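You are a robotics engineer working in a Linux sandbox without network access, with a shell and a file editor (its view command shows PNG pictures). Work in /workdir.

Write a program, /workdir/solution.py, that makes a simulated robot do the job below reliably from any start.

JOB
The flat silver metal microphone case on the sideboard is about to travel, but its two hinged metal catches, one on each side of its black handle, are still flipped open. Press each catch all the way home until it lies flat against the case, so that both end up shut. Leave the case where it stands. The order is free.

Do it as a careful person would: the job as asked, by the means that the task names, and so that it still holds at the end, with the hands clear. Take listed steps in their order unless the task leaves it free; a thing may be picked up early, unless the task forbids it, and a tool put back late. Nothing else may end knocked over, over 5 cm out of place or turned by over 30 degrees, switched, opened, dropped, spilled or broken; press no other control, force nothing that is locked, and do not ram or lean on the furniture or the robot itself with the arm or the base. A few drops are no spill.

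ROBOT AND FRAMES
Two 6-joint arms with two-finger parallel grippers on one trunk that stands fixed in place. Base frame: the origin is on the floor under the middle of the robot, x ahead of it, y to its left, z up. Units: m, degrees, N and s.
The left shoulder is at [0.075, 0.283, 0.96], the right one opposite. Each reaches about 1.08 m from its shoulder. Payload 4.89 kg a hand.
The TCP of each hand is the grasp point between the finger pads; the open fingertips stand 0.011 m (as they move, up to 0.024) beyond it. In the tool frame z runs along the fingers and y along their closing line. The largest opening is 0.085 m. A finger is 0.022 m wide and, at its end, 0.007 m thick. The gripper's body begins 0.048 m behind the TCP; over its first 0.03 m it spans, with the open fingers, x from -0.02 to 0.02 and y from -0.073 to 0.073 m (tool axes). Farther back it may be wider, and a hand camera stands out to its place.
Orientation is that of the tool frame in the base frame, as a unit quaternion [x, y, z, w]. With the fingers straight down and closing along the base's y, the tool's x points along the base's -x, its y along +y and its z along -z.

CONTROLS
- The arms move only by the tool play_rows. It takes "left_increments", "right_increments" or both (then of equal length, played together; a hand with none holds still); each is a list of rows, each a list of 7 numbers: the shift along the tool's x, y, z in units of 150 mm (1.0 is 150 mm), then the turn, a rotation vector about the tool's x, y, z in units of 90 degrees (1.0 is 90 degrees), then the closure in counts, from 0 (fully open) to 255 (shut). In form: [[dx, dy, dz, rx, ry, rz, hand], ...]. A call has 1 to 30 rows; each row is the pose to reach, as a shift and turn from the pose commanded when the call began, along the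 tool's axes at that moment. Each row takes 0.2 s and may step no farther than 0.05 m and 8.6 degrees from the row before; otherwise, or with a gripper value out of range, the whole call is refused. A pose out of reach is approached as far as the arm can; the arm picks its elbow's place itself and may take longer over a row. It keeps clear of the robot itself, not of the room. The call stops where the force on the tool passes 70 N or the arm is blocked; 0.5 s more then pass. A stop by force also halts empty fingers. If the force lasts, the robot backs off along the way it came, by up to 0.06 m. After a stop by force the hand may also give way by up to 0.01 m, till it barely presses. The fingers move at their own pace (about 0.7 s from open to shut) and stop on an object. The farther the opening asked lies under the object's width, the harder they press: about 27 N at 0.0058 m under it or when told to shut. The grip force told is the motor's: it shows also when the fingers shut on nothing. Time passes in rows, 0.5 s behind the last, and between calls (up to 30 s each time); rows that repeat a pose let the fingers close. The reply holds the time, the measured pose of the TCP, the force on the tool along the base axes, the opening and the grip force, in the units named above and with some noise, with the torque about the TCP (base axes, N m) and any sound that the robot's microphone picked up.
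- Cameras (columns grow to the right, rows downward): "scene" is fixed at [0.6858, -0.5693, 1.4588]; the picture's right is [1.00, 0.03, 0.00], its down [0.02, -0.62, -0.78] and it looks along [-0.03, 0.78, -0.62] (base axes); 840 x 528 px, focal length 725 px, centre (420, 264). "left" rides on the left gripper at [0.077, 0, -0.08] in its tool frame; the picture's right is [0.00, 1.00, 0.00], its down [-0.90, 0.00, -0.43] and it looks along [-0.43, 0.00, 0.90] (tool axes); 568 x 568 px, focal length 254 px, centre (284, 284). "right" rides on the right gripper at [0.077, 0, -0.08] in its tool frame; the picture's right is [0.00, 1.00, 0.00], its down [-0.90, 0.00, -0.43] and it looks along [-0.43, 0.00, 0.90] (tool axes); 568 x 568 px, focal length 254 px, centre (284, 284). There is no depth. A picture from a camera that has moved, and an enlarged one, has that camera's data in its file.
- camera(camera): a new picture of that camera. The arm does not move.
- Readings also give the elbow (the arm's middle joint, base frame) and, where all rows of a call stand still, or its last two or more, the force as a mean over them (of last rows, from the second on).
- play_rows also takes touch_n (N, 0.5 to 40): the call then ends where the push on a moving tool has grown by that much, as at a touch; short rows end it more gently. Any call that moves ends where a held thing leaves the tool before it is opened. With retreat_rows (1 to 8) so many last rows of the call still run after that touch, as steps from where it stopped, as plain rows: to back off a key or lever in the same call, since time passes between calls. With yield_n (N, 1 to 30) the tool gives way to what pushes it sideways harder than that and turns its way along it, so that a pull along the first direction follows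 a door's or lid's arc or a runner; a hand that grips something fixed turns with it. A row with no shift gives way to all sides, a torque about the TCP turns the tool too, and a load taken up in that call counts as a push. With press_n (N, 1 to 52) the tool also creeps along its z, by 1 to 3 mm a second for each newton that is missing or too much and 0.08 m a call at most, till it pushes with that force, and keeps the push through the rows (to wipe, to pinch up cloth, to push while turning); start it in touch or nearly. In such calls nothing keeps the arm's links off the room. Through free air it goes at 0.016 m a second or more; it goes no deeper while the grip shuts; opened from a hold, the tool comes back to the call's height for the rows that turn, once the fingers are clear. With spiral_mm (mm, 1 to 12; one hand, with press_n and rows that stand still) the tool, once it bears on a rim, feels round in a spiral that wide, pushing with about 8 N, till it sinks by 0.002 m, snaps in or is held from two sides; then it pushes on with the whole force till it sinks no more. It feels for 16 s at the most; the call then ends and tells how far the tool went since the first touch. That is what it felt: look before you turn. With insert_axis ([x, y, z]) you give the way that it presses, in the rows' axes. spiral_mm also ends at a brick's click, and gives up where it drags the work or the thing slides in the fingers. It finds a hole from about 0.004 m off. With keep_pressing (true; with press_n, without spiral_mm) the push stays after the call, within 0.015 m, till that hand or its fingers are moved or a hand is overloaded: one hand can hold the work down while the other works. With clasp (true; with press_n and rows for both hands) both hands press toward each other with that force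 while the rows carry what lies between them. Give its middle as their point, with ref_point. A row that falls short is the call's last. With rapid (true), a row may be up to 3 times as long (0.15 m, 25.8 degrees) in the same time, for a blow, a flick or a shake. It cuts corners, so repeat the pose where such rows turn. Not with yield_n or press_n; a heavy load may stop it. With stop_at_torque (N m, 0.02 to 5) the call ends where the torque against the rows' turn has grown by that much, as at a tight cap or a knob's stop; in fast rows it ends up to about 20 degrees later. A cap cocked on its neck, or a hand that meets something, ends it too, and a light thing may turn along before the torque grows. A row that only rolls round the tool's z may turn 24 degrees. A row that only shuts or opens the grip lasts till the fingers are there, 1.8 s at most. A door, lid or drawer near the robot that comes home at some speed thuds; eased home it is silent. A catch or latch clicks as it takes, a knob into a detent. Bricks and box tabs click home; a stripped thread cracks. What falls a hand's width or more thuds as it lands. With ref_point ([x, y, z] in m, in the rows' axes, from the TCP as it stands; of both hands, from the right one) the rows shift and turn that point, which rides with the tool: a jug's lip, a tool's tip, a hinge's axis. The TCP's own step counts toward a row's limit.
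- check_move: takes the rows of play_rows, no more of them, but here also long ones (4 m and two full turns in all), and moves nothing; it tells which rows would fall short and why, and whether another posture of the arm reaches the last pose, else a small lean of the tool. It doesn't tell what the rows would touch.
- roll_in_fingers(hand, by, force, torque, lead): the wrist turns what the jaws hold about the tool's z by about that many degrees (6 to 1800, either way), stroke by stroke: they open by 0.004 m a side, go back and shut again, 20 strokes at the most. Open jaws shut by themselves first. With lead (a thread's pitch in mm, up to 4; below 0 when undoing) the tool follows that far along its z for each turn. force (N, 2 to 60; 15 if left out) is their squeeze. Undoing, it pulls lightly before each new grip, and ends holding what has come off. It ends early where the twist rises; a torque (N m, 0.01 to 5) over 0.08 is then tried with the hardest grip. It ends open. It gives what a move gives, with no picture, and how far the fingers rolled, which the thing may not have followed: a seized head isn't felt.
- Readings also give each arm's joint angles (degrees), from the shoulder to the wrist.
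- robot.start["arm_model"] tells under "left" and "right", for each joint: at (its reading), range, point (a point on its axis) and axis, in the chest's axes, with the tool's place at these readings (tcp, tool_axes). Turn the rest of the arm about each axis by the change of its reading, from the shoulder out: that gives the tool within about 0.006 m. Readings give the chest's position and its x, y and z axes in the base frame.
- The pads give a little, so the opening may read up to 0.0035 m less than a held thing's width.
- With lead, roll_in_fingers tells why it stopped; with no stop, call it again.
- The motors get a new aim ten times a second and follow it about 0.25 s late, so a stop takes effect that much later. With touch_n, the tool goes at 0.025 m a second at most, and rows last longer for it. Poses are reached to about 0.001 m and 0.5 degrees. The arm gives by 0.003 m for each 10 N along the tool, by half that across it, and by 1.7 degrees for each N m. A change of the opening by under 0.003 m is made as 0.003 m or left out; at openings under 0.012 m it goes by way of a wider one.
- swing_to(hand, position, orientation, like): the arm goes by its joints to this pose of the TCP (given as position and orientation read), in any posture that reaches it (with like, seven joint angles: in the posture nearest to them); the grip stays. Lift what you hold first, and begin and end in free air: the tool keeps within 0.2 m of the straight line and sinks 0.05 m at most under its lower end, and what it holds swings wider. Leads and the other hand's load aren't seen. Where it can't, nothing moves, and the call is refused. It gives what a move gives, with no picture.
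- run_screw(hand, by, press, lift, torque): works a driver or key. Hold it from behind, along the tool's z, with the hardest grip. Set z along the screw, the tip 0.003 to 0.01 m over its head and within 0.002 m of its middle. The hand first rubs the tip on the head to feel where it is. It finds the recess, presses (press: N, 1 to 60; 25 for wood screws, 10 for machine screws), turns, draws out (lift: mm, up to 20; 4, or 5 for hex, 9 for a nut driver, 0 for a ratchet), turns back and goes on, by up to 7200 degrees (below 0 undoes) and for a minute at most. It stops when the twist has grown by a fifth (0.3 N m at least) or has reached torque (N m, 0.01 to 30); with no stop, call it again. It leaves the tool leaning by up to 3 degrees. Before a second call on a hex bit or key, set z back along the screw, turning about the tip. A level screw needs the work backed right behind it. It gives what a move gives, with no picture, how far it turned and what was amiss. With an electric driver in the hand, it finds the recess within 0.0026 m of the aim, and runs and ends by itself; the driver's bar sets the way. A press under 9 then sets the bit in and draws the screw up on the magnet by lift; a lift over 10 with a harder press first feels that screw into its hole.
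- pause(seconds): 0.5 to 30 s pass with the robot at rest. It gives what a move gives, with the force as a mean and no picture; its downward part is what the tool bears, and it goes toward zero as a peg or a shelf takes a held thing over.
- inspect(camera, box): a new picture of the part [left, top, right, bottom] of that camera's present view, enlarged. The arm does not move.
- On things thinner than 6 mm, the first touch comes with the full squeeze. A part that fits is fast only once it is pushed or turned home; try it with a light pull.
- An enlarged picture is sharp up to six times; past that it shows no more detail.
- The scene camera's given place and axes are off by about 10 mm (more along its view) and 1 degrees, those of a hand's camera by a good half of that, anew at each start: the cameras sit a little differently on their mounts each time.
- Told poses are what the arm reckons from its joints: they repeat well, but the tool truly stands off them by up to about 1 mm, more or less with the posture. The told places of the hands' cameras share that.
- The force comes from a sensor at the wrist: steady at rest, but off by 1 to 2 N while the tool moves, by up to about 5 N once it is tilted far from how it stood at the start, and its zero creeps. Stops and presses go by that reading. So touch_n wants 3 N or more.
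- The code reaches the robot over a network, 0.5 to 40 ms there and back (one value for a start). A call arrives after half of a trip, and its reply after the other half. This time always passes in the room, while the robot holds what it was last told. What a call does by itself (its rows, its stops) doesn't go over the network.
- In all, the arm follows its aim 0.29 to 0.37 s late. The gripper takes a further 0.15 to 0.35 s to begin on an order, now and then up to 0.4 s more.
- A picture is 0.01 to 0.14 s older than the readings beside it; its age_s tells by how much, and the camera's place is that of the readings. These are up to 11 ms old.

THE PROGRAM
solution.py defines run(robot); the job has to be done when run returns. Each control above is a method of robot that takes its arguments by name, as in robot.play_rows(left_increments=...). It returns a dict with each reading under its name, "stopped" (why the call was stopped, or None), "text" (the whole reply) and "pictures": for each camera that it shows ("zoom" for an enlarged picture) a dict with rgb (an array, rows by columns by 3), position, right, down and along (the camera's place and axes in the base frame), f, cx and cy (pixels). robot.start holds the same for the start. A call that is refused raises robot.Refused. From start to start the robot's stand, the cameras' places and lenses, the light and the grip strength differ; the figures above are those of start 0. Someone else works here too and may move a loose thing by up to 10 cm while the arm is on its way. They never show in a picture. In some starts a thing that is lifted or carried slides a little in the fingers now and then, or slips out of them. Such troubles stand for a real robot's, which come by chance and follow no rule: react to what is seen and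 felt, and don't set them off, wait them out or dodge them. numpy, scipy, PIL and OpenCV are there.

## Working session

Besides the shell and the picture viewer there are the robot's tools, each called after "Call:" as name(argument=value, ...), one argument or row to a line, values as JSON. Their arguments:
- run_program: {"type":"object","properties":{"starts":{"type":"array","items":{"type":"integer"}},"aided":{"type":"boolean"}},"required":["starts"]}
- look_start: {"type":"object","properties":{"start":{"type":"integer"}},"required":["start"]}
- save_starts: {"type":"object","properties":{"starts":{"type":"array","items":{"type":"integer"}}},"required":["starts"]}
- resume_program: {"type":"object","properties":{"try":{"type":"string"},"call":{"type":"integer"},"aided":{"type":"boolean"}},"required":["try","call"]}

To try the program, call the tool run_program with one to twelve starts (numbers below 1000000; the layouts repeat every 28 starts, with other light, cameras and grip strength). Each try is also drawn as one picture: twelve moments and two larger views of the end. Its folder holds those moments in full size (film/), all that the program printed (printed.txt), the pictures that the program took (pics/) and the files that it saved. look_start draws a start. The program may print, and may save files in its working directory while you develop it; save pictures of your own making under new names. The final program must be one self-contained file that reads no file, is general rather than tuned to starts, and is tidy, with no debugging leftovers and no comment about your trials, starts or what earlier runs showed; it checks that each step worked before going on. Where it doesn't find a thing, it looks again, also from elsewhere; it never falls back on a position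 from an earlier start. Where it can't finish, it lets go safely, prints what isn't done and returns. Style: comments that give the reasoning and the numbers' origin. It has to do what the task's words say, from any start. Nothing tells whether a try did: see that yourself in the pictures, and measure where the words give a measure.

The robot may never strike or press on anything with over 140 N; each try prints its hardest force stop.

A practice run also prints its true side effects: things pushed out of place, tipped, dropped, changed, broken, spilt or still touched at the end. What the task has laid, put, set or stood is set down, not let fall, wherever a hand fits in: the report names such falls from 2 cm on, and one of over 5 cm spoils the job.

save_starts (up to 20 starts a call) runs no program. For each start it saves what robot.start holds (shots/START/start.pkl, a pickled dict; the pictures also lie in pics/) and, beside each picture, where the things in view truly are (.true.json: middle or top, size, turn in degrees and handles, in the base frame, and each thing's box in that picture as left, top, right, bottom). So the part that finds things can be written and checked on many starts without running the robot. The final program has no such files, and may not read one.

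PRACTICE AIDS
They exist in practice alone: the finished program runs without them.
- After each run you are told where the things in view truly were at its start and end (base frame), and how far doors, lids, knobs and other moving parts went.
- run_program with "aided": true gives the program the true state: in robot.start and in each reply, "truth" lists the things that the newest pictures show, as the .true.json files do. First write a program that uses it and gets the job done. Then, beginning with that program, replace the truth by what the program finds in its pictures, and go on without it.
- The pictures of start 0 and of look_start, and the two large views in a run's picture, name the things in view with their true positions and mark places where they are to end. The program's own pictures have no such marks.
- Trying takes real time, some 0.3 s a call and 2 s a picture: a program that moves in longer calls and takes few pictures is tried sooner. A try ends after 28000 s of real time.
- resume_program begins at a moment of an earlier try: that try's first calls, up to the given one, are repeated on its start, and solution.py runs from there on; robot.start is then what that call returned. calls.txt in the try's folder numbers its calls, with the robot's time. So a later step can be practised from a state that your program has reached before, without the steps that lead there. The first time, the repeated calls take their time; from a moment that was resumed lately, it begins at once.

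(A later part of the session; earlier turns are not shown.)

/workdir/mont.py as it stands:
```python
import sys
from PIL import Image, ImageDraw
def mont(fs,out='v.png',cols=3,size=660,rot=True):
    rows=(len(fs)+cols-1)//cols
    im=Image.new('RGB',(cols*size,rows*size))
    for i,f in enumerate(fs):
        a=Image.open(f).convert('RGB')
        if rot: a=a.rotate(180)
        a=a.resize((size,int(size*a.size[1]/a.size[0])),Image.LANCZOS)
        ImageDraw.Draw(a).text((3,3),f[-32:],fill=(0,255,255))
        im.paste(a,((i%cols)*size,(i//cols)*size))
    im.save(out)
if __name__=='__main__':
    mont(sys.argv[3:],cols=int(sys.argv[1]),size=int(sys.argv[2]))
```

View /workdir/runs/014_start3234/film.png

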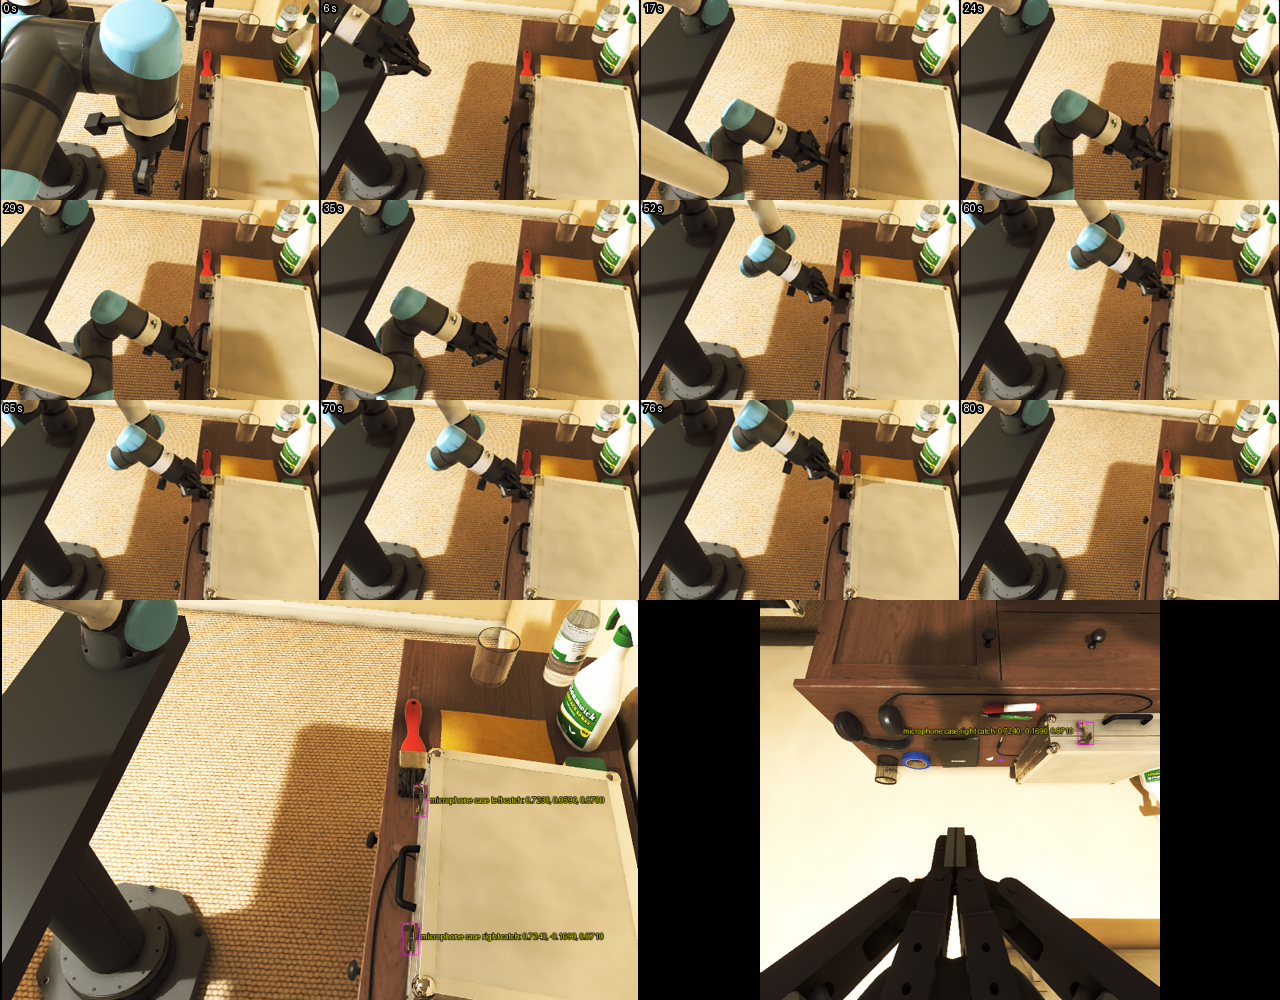

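Call:
run_program(
  starts=[280000,308001,336003,364004,392006,420007,448009,476010,504012,532013,560016,588019],
)

```text
start 280000: the program ran to its end; ended at 78 s after 42 calls; force stops 0; side effects: none; picture: runs/015_start280000/film.png
truly, at the start (base frame, m): microphone case left catch middle [0.672, 0.124, 0.85], turned to 70.0 degrees (shut 0.0, open 70.0); microphone case right catch middle [0.673, -0.104, 0.851], turned to 70.0 degrees (shut 0.0, open 70.0); paint brush middle [0.658, 0.269, 0.812], turned -86.0 degrees; dusting cloth middle [0.808, 0.288, 0.801], its own corners [[0.703, 0.386, 0.801], [0.708, 0.189, 0.801], [0.906, 0.193, 0.801], [0.902, 0.39, 0.802]], 100% lying open; tumbler middle [0.795, 0.5, 0.846], turned -90.0 degrees; marker pen middle [0.665, -0.3, 0.809], turned -86.0 degrees; headphone cord middle [0.711, -0.215, 0.803]; pen middle [0.7, -0.3, 0.805], turned -95.0 degrees; spray bottle middle [0.955, 0.37, 0.935], turned -70.0 degrees; microphone case lid middle [0.822, -0.01, 0.9], turned to -0.0 degrees (shut 0.0, open 100.0); water bottle middle [0.935, 0.52, 0.906], turned -90.0 degrees; microphone case middle [0.803, -0.011, 0.839], turned -90.0 degrees; sponge middle [0.955, 0.23, 0.816]; headphone plug middle [0.825, -0.29, 0.806], turned 180.0 degrees
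truly, at the end (base frame, m): microphone case left catch middle [0.673, 0.109, 0.87], turned to 0.0 degrees (shut 0.0, open 70.0); microphone case right catch middle [0.674, -0.119, 0.871], turned to 0.0 degrees (shut 0.0, open 70.0); marker pen middle [0.665, -0.3, 0.809], turned -86.0 degrees; headphones middle [0.745, -0.65, 0.837], turned -78.0 degrees
truly, parts that move: microphone case left catch turns from 0 (shut) to 70 (open) degrees: 70 at the start, -0 to 70 on the way, 0 at the end; microphone case right catch turns from 0 (shut) to 70 (open) degrees: 70 at the start, -0 to 70 on the way, 0 at the end; microphone case lid turns from 0 (shut) to 100 (open) degrees: -0 at the start, -0 to -0 on the way, -0 at the end; top sideboard drawer slides from 0 (shut) to 308 (open) mm: 0 at the start, 0 to 0 on the way, 0 at the end; spray bottle trigger turns from 0 (shut) to 20 (open) degrees: -0 at the start, -0 to -0 on the way, -0 at the end
The right catch is shut.
The left catch is shut.

start 308001: the program ran to its end; ended at 96 s after 51 calls; force stops 0; side effects: none; picture: runs/015_start308001/film.png
truly, at the start (base frame, m): microphone case left catch middle [0.722, 0.074, 0.85], turned to 70.0 degrees (shut 0.0, open 70.0); microphone case right catch middle [0.723, -0.154, 0.851], turned to 70.0 degrees (shut 0.0, open 70.0); paint brush middle [0.708, 0.219, 0.812], turned -86.0 degrees; dusting cloth middle [0.858, 0.238, 0.801], its own corners [[0.753, 0.336, 0.801], [0.758, 0.139, 0.801], [0.956, 0.143, 0.801], [0.952, 0.34, 0.802]], 100% lying open; microphone case lid middle [0.872, -0.06, 0.9], turned to -0.0 degrees (shut 0.0, open 100.0); marker pen middle [0.715, -0.35, 0.809], turned -86.0 degrees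; headphone cord middle [0.761, -0.265, 0.803]; pen middle [0.75, -0.35, 0.805], turned -95.0 degrees; microphone case middle [0.853, -0.061, 0.839], turned -90.0 degrees; tumbler middle [0.845, 0.45, 0.846], turned -90.0 degrees; spray bottle middle [1.005, 0.32, 0.935], turned -70.0 degrees; sponge middle [1.005, 0.18, 0.816]
truly, at the end (base frame, m): microphone case left catch middle [0.722, 0.058, 0.87], turned to 0.0 degrees (shut 0.0, open 70.0); microphone case right catch middle [0.724, -0.17, 0.871], turned to 0.0 degrees (shut 0.0, open 70.0)
truly, parts that move: microphone case left catch turns from 0 (shut) to 70 (open) degrees: 70 at the start, -0 to 70 on the way, 0 at the end; microphone case right catch turns from 0 (shut) to 70 (open) degrees: 70 at the start, -0 to 70 on the way, 0 at the end; microphone case lid turns from 0 (shut) to 100 (open) degrees: -0 at the start, -0 to -0 on the way, -0 at the end; top sideboard drawer slides from 0 (shut) to 308 (open) mm: 0 at the start, 0 to 0 on the way, 0 at the end; spray bottle trigger turns from 0 (shut) to 20 (open) degrees: -0 at the start, -0 to -0 on the way, -0 at the end
The right catch is shut.
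The left catch is shut.

start 336003: the program ran to its end; ended at 76 s after 40 calls; force stops 0; side effects: none; picture: runs/015_start336003/film.png
truly, at the start (base frame, m): microphone case left catch middle [0.672, 0.124, 0.85], turned to 70.0 degrees (shut 0.0, open 70.0); microphone case right catch middle [0.673, -0.104, 0.851], turned to 70.0 degrees (shut 0.0, open 70.0); paint brush middle [0.658, 0.269, 0.812], turned -86.0 degrees; dusting cloth middle [0.808, 0.288, 0.801], its own corners [[0.703, 0.386, 0.801], [0.708, 0.189, 0.801], [0.906, 0.193, 0.801], [0.902, 0.39, 0.802]], 100% lying open; marker pen middle [0.665, -0.3, 0.809], turned -86.0 degrees; pen middle [0.7, -0.3, 0.805], turned -95.0 degrees; headphone cord middle [0.711, -0.215, 0.803]; tumbler middle [0.795, 0.5, 0.846], turned -90.0 degrees; spray bottle middle [0.955, 0.37, 0.935], turned -70.0 degrees; headphone plug middle [0.825, -0.29, 0.806], turned 180.0 degrees; lid middle [0.935, 0.52, 1.01], turned -90.0 degrees; sponge middle [0.955, 0.23, 0.816]; water bottle middle [0.935, 0.52, 0.906], turned -90.0 degrees; microphone case lid middle [0.822, -0.01, 0.9], turned to -0.0 degrees (shut 0.0, open 100.0); notebook middle [0.91, -0.43, 0.806], turned -86.0 degrees; guitar pick middle [0.953, -0.302, 0.801], turned 64.0 degrees
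truly, at the end (base frame, m): microphone case left catch middle [0.673, 0.109, 0.87], turned to 0.0 degrees (shut 0.0, open 70.0); microphone case right catch middle [0.674, -0.119, 0.871], turned to 0.0 degrees (shut 0.0, open 70.0); marker pen middle [0.665, -0.3, 0.809], turned -86.0 degrees; headphones middle [0.745, -0.65, 0.837], turned -78.0 degrees
truly, parts that move: microphone case left catch turns from 0 (shut) to 70 (open) degrees: 70 at the start, -0 to 70 on the way, 0 at the end; microphone case right catch turns from 0 (shut) to 70 (open) degrees: 70 at the start, -0 to 70 on the way, 0 at the end; microphone case lid turns from 0 (shut) to 100 (open) degrees: -0 at the start, -0 to -0 on the way, -0 at the end; top sideboard drawer slides from 0 (shut) to 308 (open) mm: 0 at the start, 0 to 0 on the way, 0 at the end; spray bottle trigger turns from 0 (shut) to 20 (open) degrees: -0 at the start, -0 to -0 on the way, -0 at the end
The right catch is shut.
The left catch is shut.

start 364004: the program ran to its end; ended at 80 s after 44 calls; force stops 0; side effects: none; picture: runs/015_start364004/film.png
truly, at the start (base frame, m): microphone case left catch middle [0.722, 0.074, 0.85], turned to 70.0 degrees (shut 0.0, open 70.0); microphone case right catch middle [0.723, -0.154, 0.851], turned to 70.0 degrees (shut 0.0, open 70.0); paint brush middle [0.708, 0.219, 0.812], turned -86.0 degrees; marker pen middle [0.715, -0.35, 0.809], turned -86.0 degrees; headphone cord middle [0.761, -0.265, 0.803]; pen middle [0.75, -0.35, 0.805], turned -95.0 degrees; microphone case lid middle [0.872, -0.06, 0.9], turned to -0.0 degrees (shut 0.0, open 100.0); microphone case middle [0.853, -0.061, 0.839], turned -90.0 degrees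; dusting cloth middle [0.858, 0.238, 0.801], its own corners [[0.753, 0.336, 0.801], [0.758, 0.139, 0.801], [0.956, 0.143, 0.801], [0.952, 0.34, 0.802]], 100% lying open; headphone plug middle [0.875, -0.34, 0.806], turned 180.0 degrees
truly, at the end (base frame, m): microphone case left catch middle [0.723, 0.059, 0.87], turned to 0.0 degrees (shut 0.0, open 70.0); microphone case right catch middle [0.724, -0.169, 0.871], turned to 0.0 degrees (shut 0.0, open 70.0)
truly, parts that move: microphone case left catch turns from 0 (shut) to 70 (open) degrees: 70 at the start, -0 to 70 on the way, 0 at the end; microphone case right catch turns from 0 (shut) to 70 (open) degrees: 70 at the start, -0 to 70 on the way, 0 at the end; microphone case lid turns from 0 (shut) to 100 (open) degrees: -0 at the start, -0 to -0 on the way, -0 at the end; top sideboard drawer slides from 0 (shut) to 308 (open) mm: 0 at the start, 0 to 0 on the way, 0 at the end; spray bottle trigger turns from 0 (shut) to 20 (open) degrees: -0 at the start, -0 to -0 on the way, -0 at the end
The right catch is shut.
The left catch is shut.

start 392006: the program ran to its end; ended at 75 s after 42 calls; force stops 0; side effects: none; picture: runs/015_start392006/film.png
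truly, at the start (base frame, m): microphone case left catch middle [0.672, 0.124, 0.85], turned to 70.0 degrees (shut 0.0, open 70.0); microphone case right catch middle [0.673, -0.104, 0.851], turned to 70.0 degrees (shut 0.0, open 70.0); paint brush middle [0.658, 0.269, 0.812], turned -86.0 degrees; marker pen middle [0.665, -0.3, 0.809], turned -86.0 degrees; pen middle [0.7, -0.3, 0.805], turned -95.0 degrees; headphone cord middle [0.711, -0.215, 0.803]; dusting cloth middle [0.808, 0.288, 0.801], its own corners [[0.703, 0.386, 0.801], [0.708, 0.189, 0.801], [0.906, 0.193, 0.801], [0.902, 0.39, 0.802]], 100% lying open; spray bottle trigger middle [0.943, 0.404, 1.025], turned to -0.0 degrees (shut 0.0, open 20.0); microphone case lid middle [0.822, -0.01, 0.9], turned to -0.0 degrees (shut 0.0, open 100.0); tumbler middle [0.795, 0.5, 0.846], turned -90.0 degrees
truly, at the end (base frame, m): microphone case left catch middle [0.673, 0.109, 0.87], turned to 0.0 degrees (shut 0.0, open 70.0); microphone case right catch middle [0.674, -0.119, 0.871], turned to 0.0 degrees (shut 0.0, open 70.0); marker pen middle [0.665, -0.3, 0.809], turned -86.0 degrees; headphones middle [0.745, -0.65, 0.837], turned -78.0 degrees
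truly, parts that move: microphone case left catch turns from 0 (shut) to 70 (open) degrees: 70 at the start, -0 to 70 on the way, 0 at the end; microphone case right catch turns from 0 (shut) to 70 (open) degrees: 70 at the start, -0 to 70 on the way, 0 at the end; spray bottle trigger turns from 0 (shut) to 20 (open) degrees: -0 at the start, -0 to -0 on the way, -0 at the end; microphone case lid turns from 0 (shut) to 100 (open) degrees: -0 at the start, -0 to -0 on the way, -0 at the end; top sideboard drawer slides from 0 (shut) to 308 (open) mm: 0 at the start, 0 to 0 on the way, 0 at the end
The right catch is shut.
The left catch is shut.

start 420007: the program ran to its end; ended at 77 s after 42 calls; force stops 0; side effects: none; picture: runs/015_start420007/film.png
truly, at the start (base frame, m): microphone case left catch middle [0.722, 0.074, 0.85], turned to 70.0 degrees (shut 0.0, open 70.0); microphone case right catch middle [0.723, -0.154, 0.851], turned to 70.0 degrees (shut 0.0, open 70.0); marker pen middle [0.715, -0.35, 0.809], turned -86.0 degrees; headphone cord middle [0.761, -0.265, 0.803]; pen middle [0.75, -0.35, 0.805], turned -95.0 degrees; paint brush middle [0.708, 0.219, 0.812], turned -86.0 degrees; microphone case lid middle [0.872, -0.06, 0.9], turned to -0.0 degrees (shut 0.0, open 100.0); headphone plug middle [0.875, -0.34, 0.806], turned 180.0 degrees; microphone case middle [0.853, -0.061, 0.839], turned -90.0 degrees; dusting cloth middle [0.858, 0.238, 0.801], its own corners [[0.753, 0.336, 0.801], [0.758, 0.139, 0.801], [0.956, 0.143, 0.801], [0.952, 0.34, 0.802]], 100% lying open
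truly, at the end (base frame, m): microphone case left catch middle [0.723, 0.058, 0.87], turned to 0.0 degrees (shut 0.0, open 70.0); microphone case right catch middle [0.724, -0.169, 0.871], turned to 0.0 degrees (shut 0.0, open 70.0)
truly, parts that move: microphone case left catch turns from 0 (shut) to 70 (open) degrees: 70 at the start, -0 to 70 on the way, 0 at the end; microphone case right catch turns from 0 (shut) to 70 (open) degrees: 70 at the start, -0 to 70 on the way, 0 at the end; microphone case lid turns from 0 (shut) to 100 (open) degrees: -0 at the start, -0 to -0 on the way, -0 at the end; top sideboard drawer slides from 0 (shut) to 308 (open) mm: 0 at the start, 0 to 0 on the way, 0 at the end; spray bottle trigger turns from 0 (shut) to 20 (open) degrees: -0 at the start, -0 to -0 on the way, -0 at the end
The right catch is shut.
The left catch is shut.

start 448009: the program ran to its end; ended at 74 s after 41 calls; force stops 0; side effects: none; picture: runs/015_start448009/film.png
truly, at the start (base frame, m): microphone case left catch middle [0.672, 0.124, 0.85], turned to 70.0 degrees (shut 0.0, open 70.0); microphone case right catch middle [0.673, -0.104, 0.851], turned to 70.0 degrees (shut 0.0, open 70.0); marker pen middle [0.665, -0.3, 0.809], turned -86.0 degrees; headphone cord middle [0.711, -0.215, 0.803]; pen middle [0.7, -0.3, 0.805], turned -95.0 degrees; paint brush middle [0.658, 0.269, 0.812], turned -86.0 degrees; microphone case lid middle [0.822, -0.01, 0.9], turned to -0.0 degrees (shut 0.0, open 100.0); headphone plug middle [0.825, -0.29, 0.806], turned 180.0 degrees; microphone case middle [0.803, -0.011, 0.839], turned -90.0 degrees; dusting cloth middle [0.808, 0.288, 0.801], its own corners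 [[0.703, 0.386, 0.801], [0.708, 0.189, 0.801], [0.906, 0.193, 0.801], [0.902, 0.39, 0.802]], 100% lying open
truly, at the end (base frame, m): microphone case left catch middle [0.673, 0.109, 0.87], turned to 0.0 degrees (shut 0.0, open 70.0); microphone case right catch middle [0.674, -0.119, 0.871], turned to 0.0 degrees (shut 0.0, open 70.0); marker pen middle [0.665, -0.3, 0.809], turned -86.0 degrees; headphones middle [0.745, -0.65, 0.837], turned -78.0 degrees
truly, parts that move: microphone case left catch turns from 0 (shut) to 70 (open) degrees: 70 at the start, -0 to 70 on the way, 0 at the end; microphone case right catch turns from 0 (shut) to 70 (open) degrees: 70 at the start, -0 to 70 on the way, 0 at the end; microphone case lid turns from 0 (shut) to 100 (open) degrees: -0 at the start, -0 to -0 on the way, -0 at the end; top sideboard drawer slides from 0 (shut) to 308 (open) mm: 0 at the start, 0 to 0 on the way, 0 at the end; spray bottle trigger turns from 0 (shut) to 20 (open) degrees: -0 at the start, -0 to -0 on the way, -0 at the end
The right catch is shut.
The left catch is shut.

start 476010: the program ran to its end; ended at 77 s after 43 calls; force stops 0; side effects: none; picture: runs/015_start476010/film.png
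truly, at the start (base frame, m): microphone case left catch middle [0.722, 0.074, 0.85], turned to 70.0 degrees (shut 0.0, open 70.0); microphone case right catch middle [0.723, -0.154, 0.851], turned to 70.0 degrees (shut 0.0, open 70.0); marker pen middle [0.715, -0.35, 0.809], turned -86.0 degrees; pen middle [0.75, -0.35, 0.805], turned -95.0 degrees; headphone cord middle [0.761, -0.265, 0.803]; paint brush middle [0.708, 0.219, 0.812], turned -86.0 degrees; headphone plug middle [0.875, -0.34, 0.806], turned 180.0 degrees; microphone case lid middle [0.872, -0.06, 0.9], turned to -0.0 degrees (shut 0.0, open 100.0); microphone case middle [0.853, -0.061, 0.839], turned -90.0 degrees; dusting cloth middle [0.858, 0.238, 0.801], its own corners [[0.753, 0.336, 0.801], [0.758, 0.139, 0.801], [0.956, 0.143, 0.801], [0.952, 0.34, 0.802]], 100% lying open
truly, at the end (base frame, m): microphone case left catch middle [0.722, 0.059, 0.87], turned to 0.0 degrees (shut 0.0, open 70.0); microphone case right catch middle [0.724, -0.169, 0.871], turned to 0.0 degrees (shut 0.0, open 70.0)
truly, parts that move: microphone case left catch turns from 0 (shut) to 70 (open) degrees: 70 at the start, -0 to 70 on the way, 0 at the end; microphone case right catch turns from 0 (shut) to 70 (open) degrees: 70 at the start, -0 to 70 on the way, 0 at the end; microphone case lid turns from 0 (shut) to 100 (open) degrees: -0 at the start, -0 to -0 on the way, -0 at the end; top sideboard drawer slides from 0 (shut) to 308 (open) mm: 0 at the start, 0 to 0 on the way, 0 at the end; spray bottle trigger turns from 0 (shut) to 20 (open) degrees: -0 at the start, -0 to -0 on the way, -0 at the end
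The right catch is shut.
The left catch is shut.

start 504012: the program ran to its end; ended at 79 s after 42 calls; force stops 0; side effects: none; picture: runs/015_start504012/film.png
truly, at the start (base frame, m): microphone case left catch middle [0.722, 0.074, 0.85], turned to 70.0 degrees (shut 0.0, open 70.0); microphone case right catch middle [0.723, -0.154, 0.851], turned to 70.0 degrees (shut 0.0, open 70.0); marker pen middle [0.715, -0.35, 0.809], turned -86.0 degrees; paint brush middle [0.708, 0.219, 0.812], turned -86.0 degrees; pen middle [0.75, -0.35, 0.805], turned -95.0 degrees; headphone cord middle [0.761, -0.265, 0.803]; headphone plug middle [0.875, -0.34, 0.806], turned 180.0 degrees; microphone case lid middle [0.872, -0.06, 0.9], turned to -0.0 degrees (shut 0.0, open 100.0); dusting cloth middle [0.858, 0.238, 0.801], its own corners [[0.753, 0.336, 0.801], [0.758, 0.139, 0.801], [0.956, 0.143, 0.801], [0.952, 0.34, 0.802]], 100% lying open
truly, at the end (base frame, m): microphone case left catch middle [0.723, 0.059, 0.87], turned to 0.0 degrees (shut 0.0, open 70.0); microphone case right catch middle [0.724, -0.169, 0.871], turned to 0.0 degrees (shut 0.0, open 70.0)
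truly, parts that move: microphone case left catch turns from 0 (shut) to 70 (open) degrees: 70 at the start, -0 to 70 on the way, 0 at the end; microphone case right catch turns from 0 (shut) to 70 (open) degrees: 70 at the start, -0 to 70 on the way, 0 at the end; microphone case lid turns from 0 (shut) to 100 (open) degrees: -0 at the start, -0 to -0 on the way, -0 at the end; top sideboard drawer slides from 0 (shut) to 308 (open) mm: 0 at the start, 0 to 0 on the way, 0 at the end; spray bottle trigger turns from 0 (shut) to 20 (open) degrees: -0 at the start, -0 to -0 on the way, -0 at the end
The right catch is shut.
The left catch is shut.

start 532013: the program ran to its end; ended at 76 s after 41 calls; force stops 0; side effects: none; picture: runs/015_start532013/film.png
truly, at the start (base frame, m): microphone case left catch middle [0.722, 0.125, 0.85], turned to 70.0 degrees (shut 0.0, open 70.0); microphone case right catch middle [0.723, -0.103, 0.851], turned to 70.0 degrees (shut 0.0, open 70.0); marker pen middle [0.715, -0.3, 0.809], turned -86.0 degrees; headphone cord middle [0.761, -0.215, 0.803]; pen middle [0.75, -0.3, 0.805], turned -95.0 degrees; paint brush middle [0.708, 0.27, 0.812], turned -86.0 degrees; microphone case lid middle [0.872, -0.01, 0.9], turned to -0.0 degrees (shut 0.0, open 100.0)
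truly, at the end (base frame, m): microphone case left catch middle [0.723, 0.109, 0.87], turned to 0.0 degrees (shut 0.0, open 70.0); microphone case right catch middle [0.724, -0.119, 0.871], turned to 0.0 degrees (shut 0.0, open 70.0)
truly, parts that move: microphone case left catch turns from 0 (shut) to 70 (open) degrees: 70 at the start, -0 to 70 on the way, 0 at the end; microphone case right catch turns from 0 (shut) to 70 (open) degrees: 70 at the start, -0 to 70 on the way, 0 at the end; microphone case lid turns from 0 (shut) to 100 (open) degrees: -0 at the start, -0 to -0 on the way, -0 at the end; top sideboard drawer slides from 0 (shut) to 308 (open) mm: 0 at the start, 0 to 0 on the way, 0 at the end; spray bottle trigger turns from 0 (shut) to 20 (open) degrees: -0 at the start, -0 to -0 on the way, -0 at the end
The right catch is shut.
The left catch is shut.

start 560016: the program ran to its end; ended at 80 s after 43 calls; force stops 0; side effects: none; picture: runs/015_start560016/film.png
truly, at the start (base frame, m): microphone case left catch middle [0.722, 0.074, 0.85], turned to 70.0 degrees (shut 0.0, open 70.0); microphone case right catch middle [0.723, -0.154, 0.851], turned to 70.0 degrees (shut 0.0, open 70.0); paint brush middle [0.708, 0.219, 0.812], turned -86.0 degrees; marker pen middle [0.715, -0.35, 0.809], turned -86.0 degrees; pen middle [0.75, -0.35, 0.805], turned -95.0 degrees; headphone cord middle [0.761, -0.265, 0.803]; dusting cloth middle [0.858, 0.238, 0.801], its own corners [[0.753, 0.336, 0.801], [0.758, 0.139, 0.801], [0.956, 0.143, 0.801], [0.952, 0.34, 0.802]], 100% lying open; headphone plug middle [0.875, -0.34, 0.806], turned 180.0 degrees; spray bottle trigger middle [0.993, 0.354, 1.025],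 turned to -0.0 degrees (shut 0.0, open 20.0); microphone case lid middle [0.872, -0.06, 0.9], turned to -0.0 degrees (shut 0.0, open 100.0); tumbler middle [0.845, 0.45, 0.846], turned -90.0 degrees
truly, at the end (base frame, m): microphone case left catch middle [0.722, 0.058, 0.87], turned to 0.0 degrees (shut 0.0, open 70.0); microphone case right catch middle [0.724, -0.17, 0.871], turned to 0.0 degrees (shut 0.0, open 70.0)
truly, parts that move: microphone case left catch turns from 0 (shut) to 70 (open) degrees: 70 at the start, -0 to 70 on the way, 0 at the end; microphone case right catch turns from 0 (shut) to 70 (open) degrees: 70 at the start, -0 to 70 on the way, 0 at the end; spray bottle trigger turns from 0 (shut) to 20 (open) degrees: -0 at the start, -0 to -0 on the way, -0 at the end; microphone case lid turns from 0 (shut) to 100 (open) degrees: -0 at the start, -0 to -0 on the way, -0 at the end; top sideboard drawer slides from 0 (shut) to 308 (open) mm: 0 at the start, 0 to 0 on the way, 0 at the end
The right catch is shut.
The left catch is shut.

start 588019: the program ran to its end; ended at 81 s after 43 calls; force stops 0; side effects: none; picture: runs/015_start588019/film.png
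truly, at the start (base frame, m): microphone case left catch middle [0.722, 0.124, 0.85], turned to 70.0 degrees (shut 0.0, open 70.0); microphone case right catch middle [0.723, -0.104, 0.851], turned to 70.0 degrees (shut 0.0, open 70.0); paint brush middle [0.708, 0.269, 0.812], turned -86.0 degrees; marker pen middle [0.715, -0.3, 0.809], turned -86.0 degrees; dusting cloth middle [0.858, 0.288, 0.801], its own corners [[0.753, 0.386, 0.801], [0.758, 0.189, 0.801], [0.956, 0.193, 0.801], [0.952, 0.39, 0.802]], 100% lying open; headphone cord middle [0.761, -0.215, 0.803]; pen middle [0.75, -0.3, 0.805], turned -95.0 degrees; tumbler middle [0.845, 0.5, 0.846], turned -90.0 degrees
truly, at the end (base frame, m): microphone case left catch middle [0.722, 0.108, 0.87], turned to 0.0 degrees (shut 0.0, open 70.0); microphone case right catch middle [0.724, -0.12, 0.871], turned to 0.0 degrees (shut 0.0, open 70.0)
truly, parts that move: microphone case left catch turns from 0 (shut) to 70 (open) degrees: 70 at the start, 0 to 70 on the way, 0 at the end; microphone case right catch turns from 0 (shut) to 70 (open) degrees: 70 at the start, 0 to 70 on the way, 0 at the end; microphone case lid turns from 0 (shut) to 100 (open) degrees: -0 at the start, -0 to -0 on the way, -0 at the end; top sideboard drawer slides from 0 (shut) to 308 (open) mm: 0 at the start, 0 to 0 on the way, 0 at the end; spray bottle trigger turns from 0 (shut) to 20 (open) degrees: -0 at the start, -0 to -0 on the way, -0 at the end
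The right catch is shut.
The left catch is shut.
```

```bash
cd /workdir/runs/015_start308001 && cut -c1-230 calls.txt; ls pics; cmp /workdir/main.py /workdir/solution.py && echo same
```

```text
1 3.1 s play_rows
2 5.6 s play_rows
3 5.6 s inspect
4 6.0 s camera
5 7.1 s inspect
6 7.5 s inspect
7 8.4 s inspect
8 11.2 s play_rows
9 11.3 s inspect
10 17.9 s play_rows
11 20.9 s play_rows
12 25.2 s play_rows
13 26.4 s play_rows
14 27.7 s play_rows
15 29.0 s play_rows
16 30.2 s play_rows
17 31.5 s play_rows
18 32.8 s play_rows
19 34.0 s play_rows
20 35.5 s play_rows
21 37.0 s play_rows
22 38.2 s play_rows
23 38.3 s inspect
24 41.9 s play_rows
25 45.5 s play_rows
26 45.5 s inspect
27 46.0 s inspect
28 52.5 s play_rows
29 55.6 s play_rows
30 58.8 s play_rows
31 60.1 s play_rows
32 61.5 s play_rows
33 63.2 s play_rows
34 64.5 s play_rows
35 64.5 s inspect
36 69.9 s play_rows
37 72.9 s play_rows
38 77.2 s play_rows
39 78.5 s play_rows
40 79.7 s play_rows
41 81.0 s play_rows
42 82.3 s play_rows
43 83.5 s play_rows
44 84.8 s play_rows
45 86.1 s play_rows
46 87.3 s play_rows
47 88.8 s play_rows
48 90.3 s play_rows
49 91.5 s play_rows
50 91.5 s inspect
51 95.5 s play_rows
000_left.json
000_left.png
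000_right.json
000_right.png
000_scene.json
000_scene.png
004_zoom.json
004_zoom.png
005_right.json
005_right.png
006_zoom.json
006_zoom.png
007_zoom.json
007_zoom.png
008_zoom.json
008_zoom.png
011_zoom.json
011_zoom.png
029_zoom.json
029_zoom.png
033_zoom.json
033_zoom.png
034_zoom.json
034_zoom.png
045_zoom.json
045_zoom.png
064_zoom.json
064_zoom.png
same
```

```bash
cd /workdir && P=runs/015_start308001/pics && python3 mont.py 3 480 $P/005_right.png $P/006_zoom.png $P/007_zoom.png $P/008_zoom.png $P/011_zoom.png $P/029_zoom.png $P/034_zoom.png $P/045_zoom.png $P/064_zoom.png; ls runs/015_start308001; cat dbg_tail.py
```

```text
calls.txt
film
film.png
pics
printed.txt
solution.py


_run, _fit, _climb = run, fit_hook, climb
def fit_hook(view, side, case):
    global SEEN_HOOK
    keep=SEEN_HOOK; SEEN_HOOK=-1; r=_fit(view, side, case); SEEN_HOOK=keep
    if r is None: print('   fit',side,'NONE'); return r
    s=hook_angle(view,side,r[0].axes,r[0].origin)[0]
    print('   fit',side,r[1],round(s,3),r[0].at(side,0,0,7).round(4),round(r[0].heading,1),'' if s>keep else 'REJECTED')
    return r if s>keep else None
def climb(view, edges, axes, origin, blurs, free):
    r=_climb(view, edges, axes, origin, blurs, free)
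    if len(edges)==len(finger_outline()) and free==3 and edges[:,7].all(): print('   fingers',round(r[0],3),((origin-r[2])*1000).round(1))
    return r
def run(robot):
    class W:
        def __getattr__(s,k): return getattr(robot,k)
        def play_rows(s,**kw):
            rep=robot.play_rows(**kw); h='left' if 'left_increments' in kw else 'right'
            n=len(kw[h+'_increments'])
            if (n<=3 or 'touch_n' in kw) and h+"_mean force" in rep: print(f'{"g" if "touch_n" in kw else ""}{rep[h+"_mean force"][1]:.1f}',end=' ')
            if rep['stopped']: print('   STOP',h,n,rep['stopped'],rep[h+'_position'],rep[h+'_wrist_force'])
            return rep
    _run(W())
```

View /workdir/v.png

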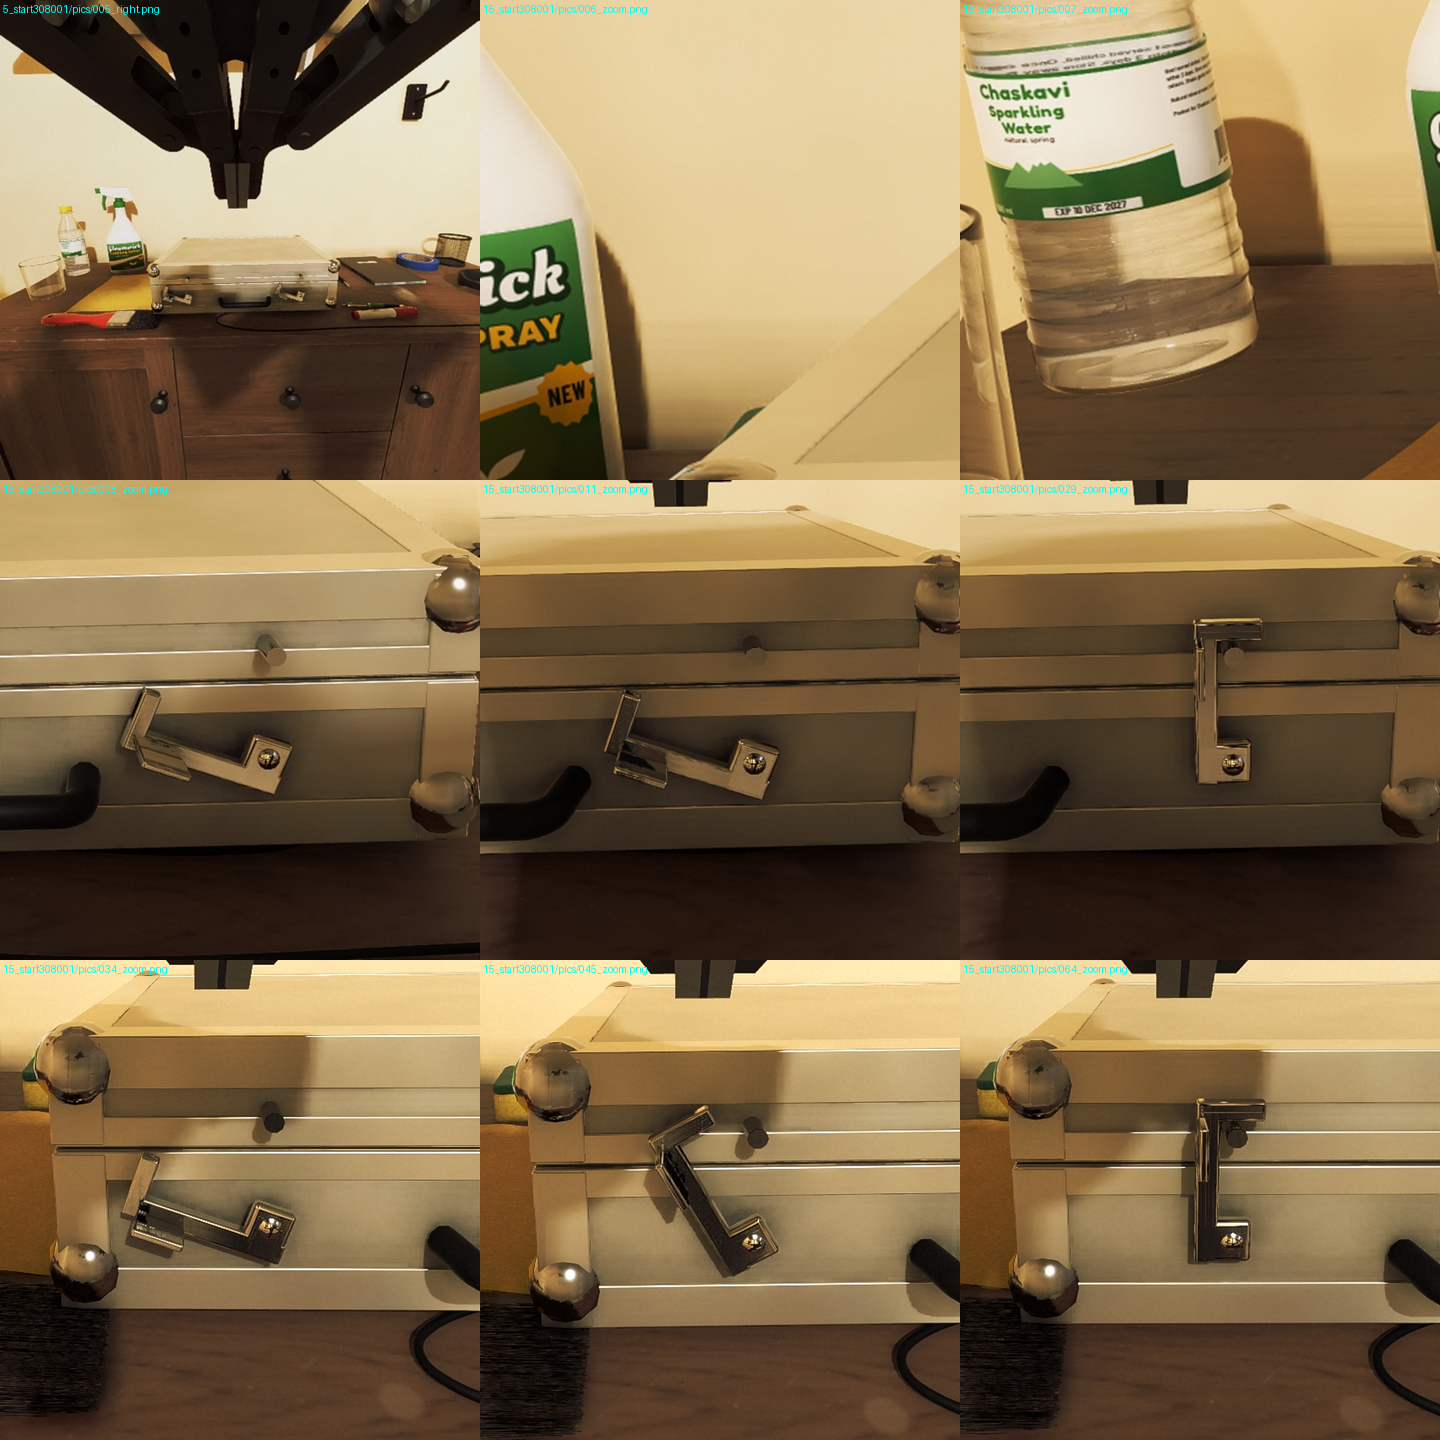

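Call:
run_program(
  starts=[616022,644023,672025,700026],
)

```text
start 616022: the program ran to its end; ended at 80 s after 44 calls; force stops 0; side effects: none; picture: runs/016_start616022/film.png
truly, at the start (base frame, m): microphone case left catch middle [0.722, 0.124, 0.85], turned to 70.0 degrees (shut 0.0, open 70.0); microphone case right catch middle [0.723, -0.104, 0.851], turned to 70.0 degrees (shut 0.0, open 70.0); paint brush middle [0.708, 0.269, 0.812], turned -86.0 degrees; dusting cloth middle [0.858, 0.288, 0.801], its own corners [[0.753, 0.386, 0.801], [0.758, 0.189, 0.801], [0.956, 0.193, 0.801], [0.952, 0.39, 0.802]], 100% lying open; tumbler middle [0.845, 0.5, 0.846], turned -90.0 degrees; lid middle [0.985, 0.52, 1.01], turned -90.0 degrees; spray bottle middle [1.005, 0.37, 0.935], turned -70.0 degrees; marker pen middle [0.715, -0.3, 0.809], turned -86.0 degrees; water bottle middle [0.985, 0.52, 0.906], turned -90.0 degrees; pen middle [0.75, -0.3, 0.805], turned -95.0 degrees; headphone cord middle [0.761, -0.215, 0.803]; sponge middle [1.005, 0.23, 0.816]; microphone case lid middle [0.872, -0.01, 0.9], turned to -0.0 degrees (shut 0.0, open 100.0); headphone plug middle [0.875, -0.29, 0.806], turned 180.0 degrees; microphone case middle [0.853, -0.011, 0.839], turned -90.0 degrees
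truly, at the end (base frame, m): microphone case left catch middle [0.722, 0.108, 0.87], turned to 0.0 degrees (shut 0.0, open 70.0); microphone case right catch middle [0.724, -0.12, 0.871], turned to 0.0 degrees (shut 0.0, open 70.0)
truly, parts that move: microphone case left catch turns from 0 (shut) to 70 (open) degrees: 70 at the start, -0 to 70 on the way, 0 at the end; microphone case right catch turns from 0 (shut) to 70 (open) degrees: 70 at the start, -0 to 70 on the way, 0 at the end; microphone case lid turns from 0 (shut) to 100 (open) degrees: -0 at the start, -0 to -0 on the way, -0 at the end; top sideboard drawer slides from 0 (shut) to 308 (open) mm: 0 at the start, 0 to 0 on the way, 0 at the end; spray bottle trigger turns from 0 (shut) to 20 (open) degrees: -0 at the start, -0 to -0 on the way, -0 at the end
The right catch is shut.
The left catch is shut.

start 644023: the program ran to its end; ended at 76 s after 42 calls; force stops 0; side effects: none; picture: runs/016_start644023/film.png
truly, at the start (base frame, m): microphone case left catch middle [0.722, 0.124, 0.85], turned to 70.0 degrees (shut 0.0, open 70.0); microphone case right catch middle [0.723, -0.104, 0.851], turned to 70.0 degrees (shut 0.0, open 70.0); marker pen middle [0.715, -0.3, 0.809], turned -86.0 degrees; pen middle [0.75, -0.3, 0.805], turned -95.0 degrees; paint brush middle [0.708, 0.269, 0.812], turned -86.0 degrees; headphone cord middle [0.761, -0.215, 0.803]
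truly, at the end (base frame, m): microphone case left catch middle [0.722, 0.109, 0.87], turned to 0.0 degrees (shut 0.0, open 70.0); microphone case right catch middle [0.724, -0.119, 0.871], turned to 0.0 degrees (shut 0.0, open 70.0)
truly, parts that move: microphone case left catch turns from 0 (shut) to 70 (open) degrees: 70 at the start, -0 to 70 on the way, 0 at the end; microphone case right catch turns from 0 (shut) to 70 (open) degrees: 70 at the start, -0 to 70 on the way, 0 at the end; microphone case lid turns from 0 (shut) to 100 (open) degrees: -0 at the start, -0 to -0 on the way, -0 at the end; top sideboard drawer slides from 0 (shut) to 308 (open) mm: 0 at the start, 0 to 0 on the way, 0 at the end; spray bottle trigger turns from 0 (shut) to 20 (open) degrees: -0 at the start, -0 to -0 on the way, -0 at the end
The right catch is shut.
The left catch is shut.

start 672025: the program ran to its end; ended at 79 s after 42 calls; force stops 0; side effects: none; picture: runs/016_start672025/film.png
truly, at the start (base frame, m): microphone case left catch middle [0.722, 0.124, 0.85], turned to 70.0 degrees (shut 0.0, open 70.0); microphone case right catch middle [0.723, -0.104, 0.851], turned to 70.0 degrees (shut 0.0, open 70.0); paint brush middle [0.708, 0.269, 0.812], turned -86.0 degrees; marker pen middle [0.715, -0.3, 0.809], turned -86.0 degrees; dusting cloth middle [0.858, 0.288, 0.801], its own corners [[0.753, 0.386, 0.801], [0.758, 0.189, 0.801], [0.956, 0.193, 0.801], [0.952, 0.39, 0.802]], 100% lying open; tumbler middle [0.845, 0.5, 0.846], turned -90.0 degrees; pen middle [0.75, -0.3, 0.805], turned -95.0 degrees; headphone cord middle [0.761, -0.215, 0.803]; spray bottle trigger middle [0.993, 0.404, 1.025], turned to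 -0.0 degrees (shut 0.0, open 20.0); lid middle [0.985, 0.52, 1.01], turned -90.0 degrees; spray bottle middle [1.005, 0.37, 0.935], turned -70.0 degrees
truly, at the end (base frame, m): microphone case left catch middle [0.723, 0.109, 0.87], turned to 0.0 degrees (shut 0.0, open 70.0); microphone case right catch middle [0.724, -0.119, 0.871], turned to 0.0 degrees (shut 0.0, open 70.0)
truly, parts that move: microphone case left catch turns from 0 (shut) to 70 (open) degrees: 70 at the start, -0 to 70 on the way, 0 at the end; microphone case right catch turns from 0 (shut) to 70 (open) degrees: 70 at the start, -0 to 70 on the way, 0 at the end; spray bottle trigger turns from 0 (shut) to 20 (open) degrees: -0 at the start, -0 to -0 on the way, -0 at the end; microphone case lid turns from 0 (shut) to 100 (open) degrees: -0 at the start, -0 to -0 on the way, -0 at the end; top sideboard drawer slides from 0 (shut) to 308 (open) mm: 0 at the start, 0 to 0 on the way, 0 at the end
The right catch is shut.
The left catch is shut.

start 700026: the program ran to its end; ended at 75 s after 42 calls; force stops 0; side effects: none; picture: runs/016_start700026/film.png
truly, at the start (base frame, m): microphone case left catch middle [0.722, 0.124, 0.85], turned to 70.0 degrees (shut 0.0, open 70.0); microphone case right catch middle [0.723, -0.104, 0.851], turned to 70.0 degrees (shut 0.0, open 70.0); marker pen middle [0.715, -0.3, 0.809], turned -86.0 degrees; pen middle [0.75, -0.3, 0.805], turned -95.0 degrees; paint brush middle [0.708, 0.269, 0.812], turned -86.0 degrees; headphone cord middle [0.761, -0.215, 0.803]; headphone plug middle [0.875, -0.29, 0.806], turned 180.0 degrees; dusting cloth middle [0.858, 0.288, 0.801], its own corners [[0.753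, 0.386, 0.801], [0.758, 0.189, 0.801], [0.956, 0.193, 0.801], [0.952, 0.39, 0.802]], 100% lying open; microphone case lid middle [0.872, -0.01, 0.9], turned to -0.0 degrees (shut 0.0, open 100.0)
truly, at the end (base frame, m): microphone case left catch middle [0.723, 0.109, 0.87], turned to 0.0 degrees (shut 0.0, open 70.0); microphone case right catch middle [0.724, -0.119, 0.871], turned to 0.0 degrees (shut 0.0, open 70.0)
truly, parts that move: microphone case left catch turns from 0 (shut) to 70 (open) degrees: 70 at the start, -0 to 70 on the way, 0 at the end; microphone case right catch turns from 0 (shut) to 70 (open) degrees: 70 at the start, -0 to 70 on the way, 0 at the end; microphone case lid turns from 0 (shut) to 100 (open) degrees: -0 at the start, -0 to -0 on the way, -0 at the end; top sideboard drawer slides from 0 (shut) to 308 (open) mm: 0 at the start, 0 to 0 on the way, 0 at the end; spray bottle trigger turns from 0 (shut) to 20 (open) degrees: -0 at the start, -0 to -0 on the way, -0 at the end
The right catch is shut.
The left catch is shut.
```

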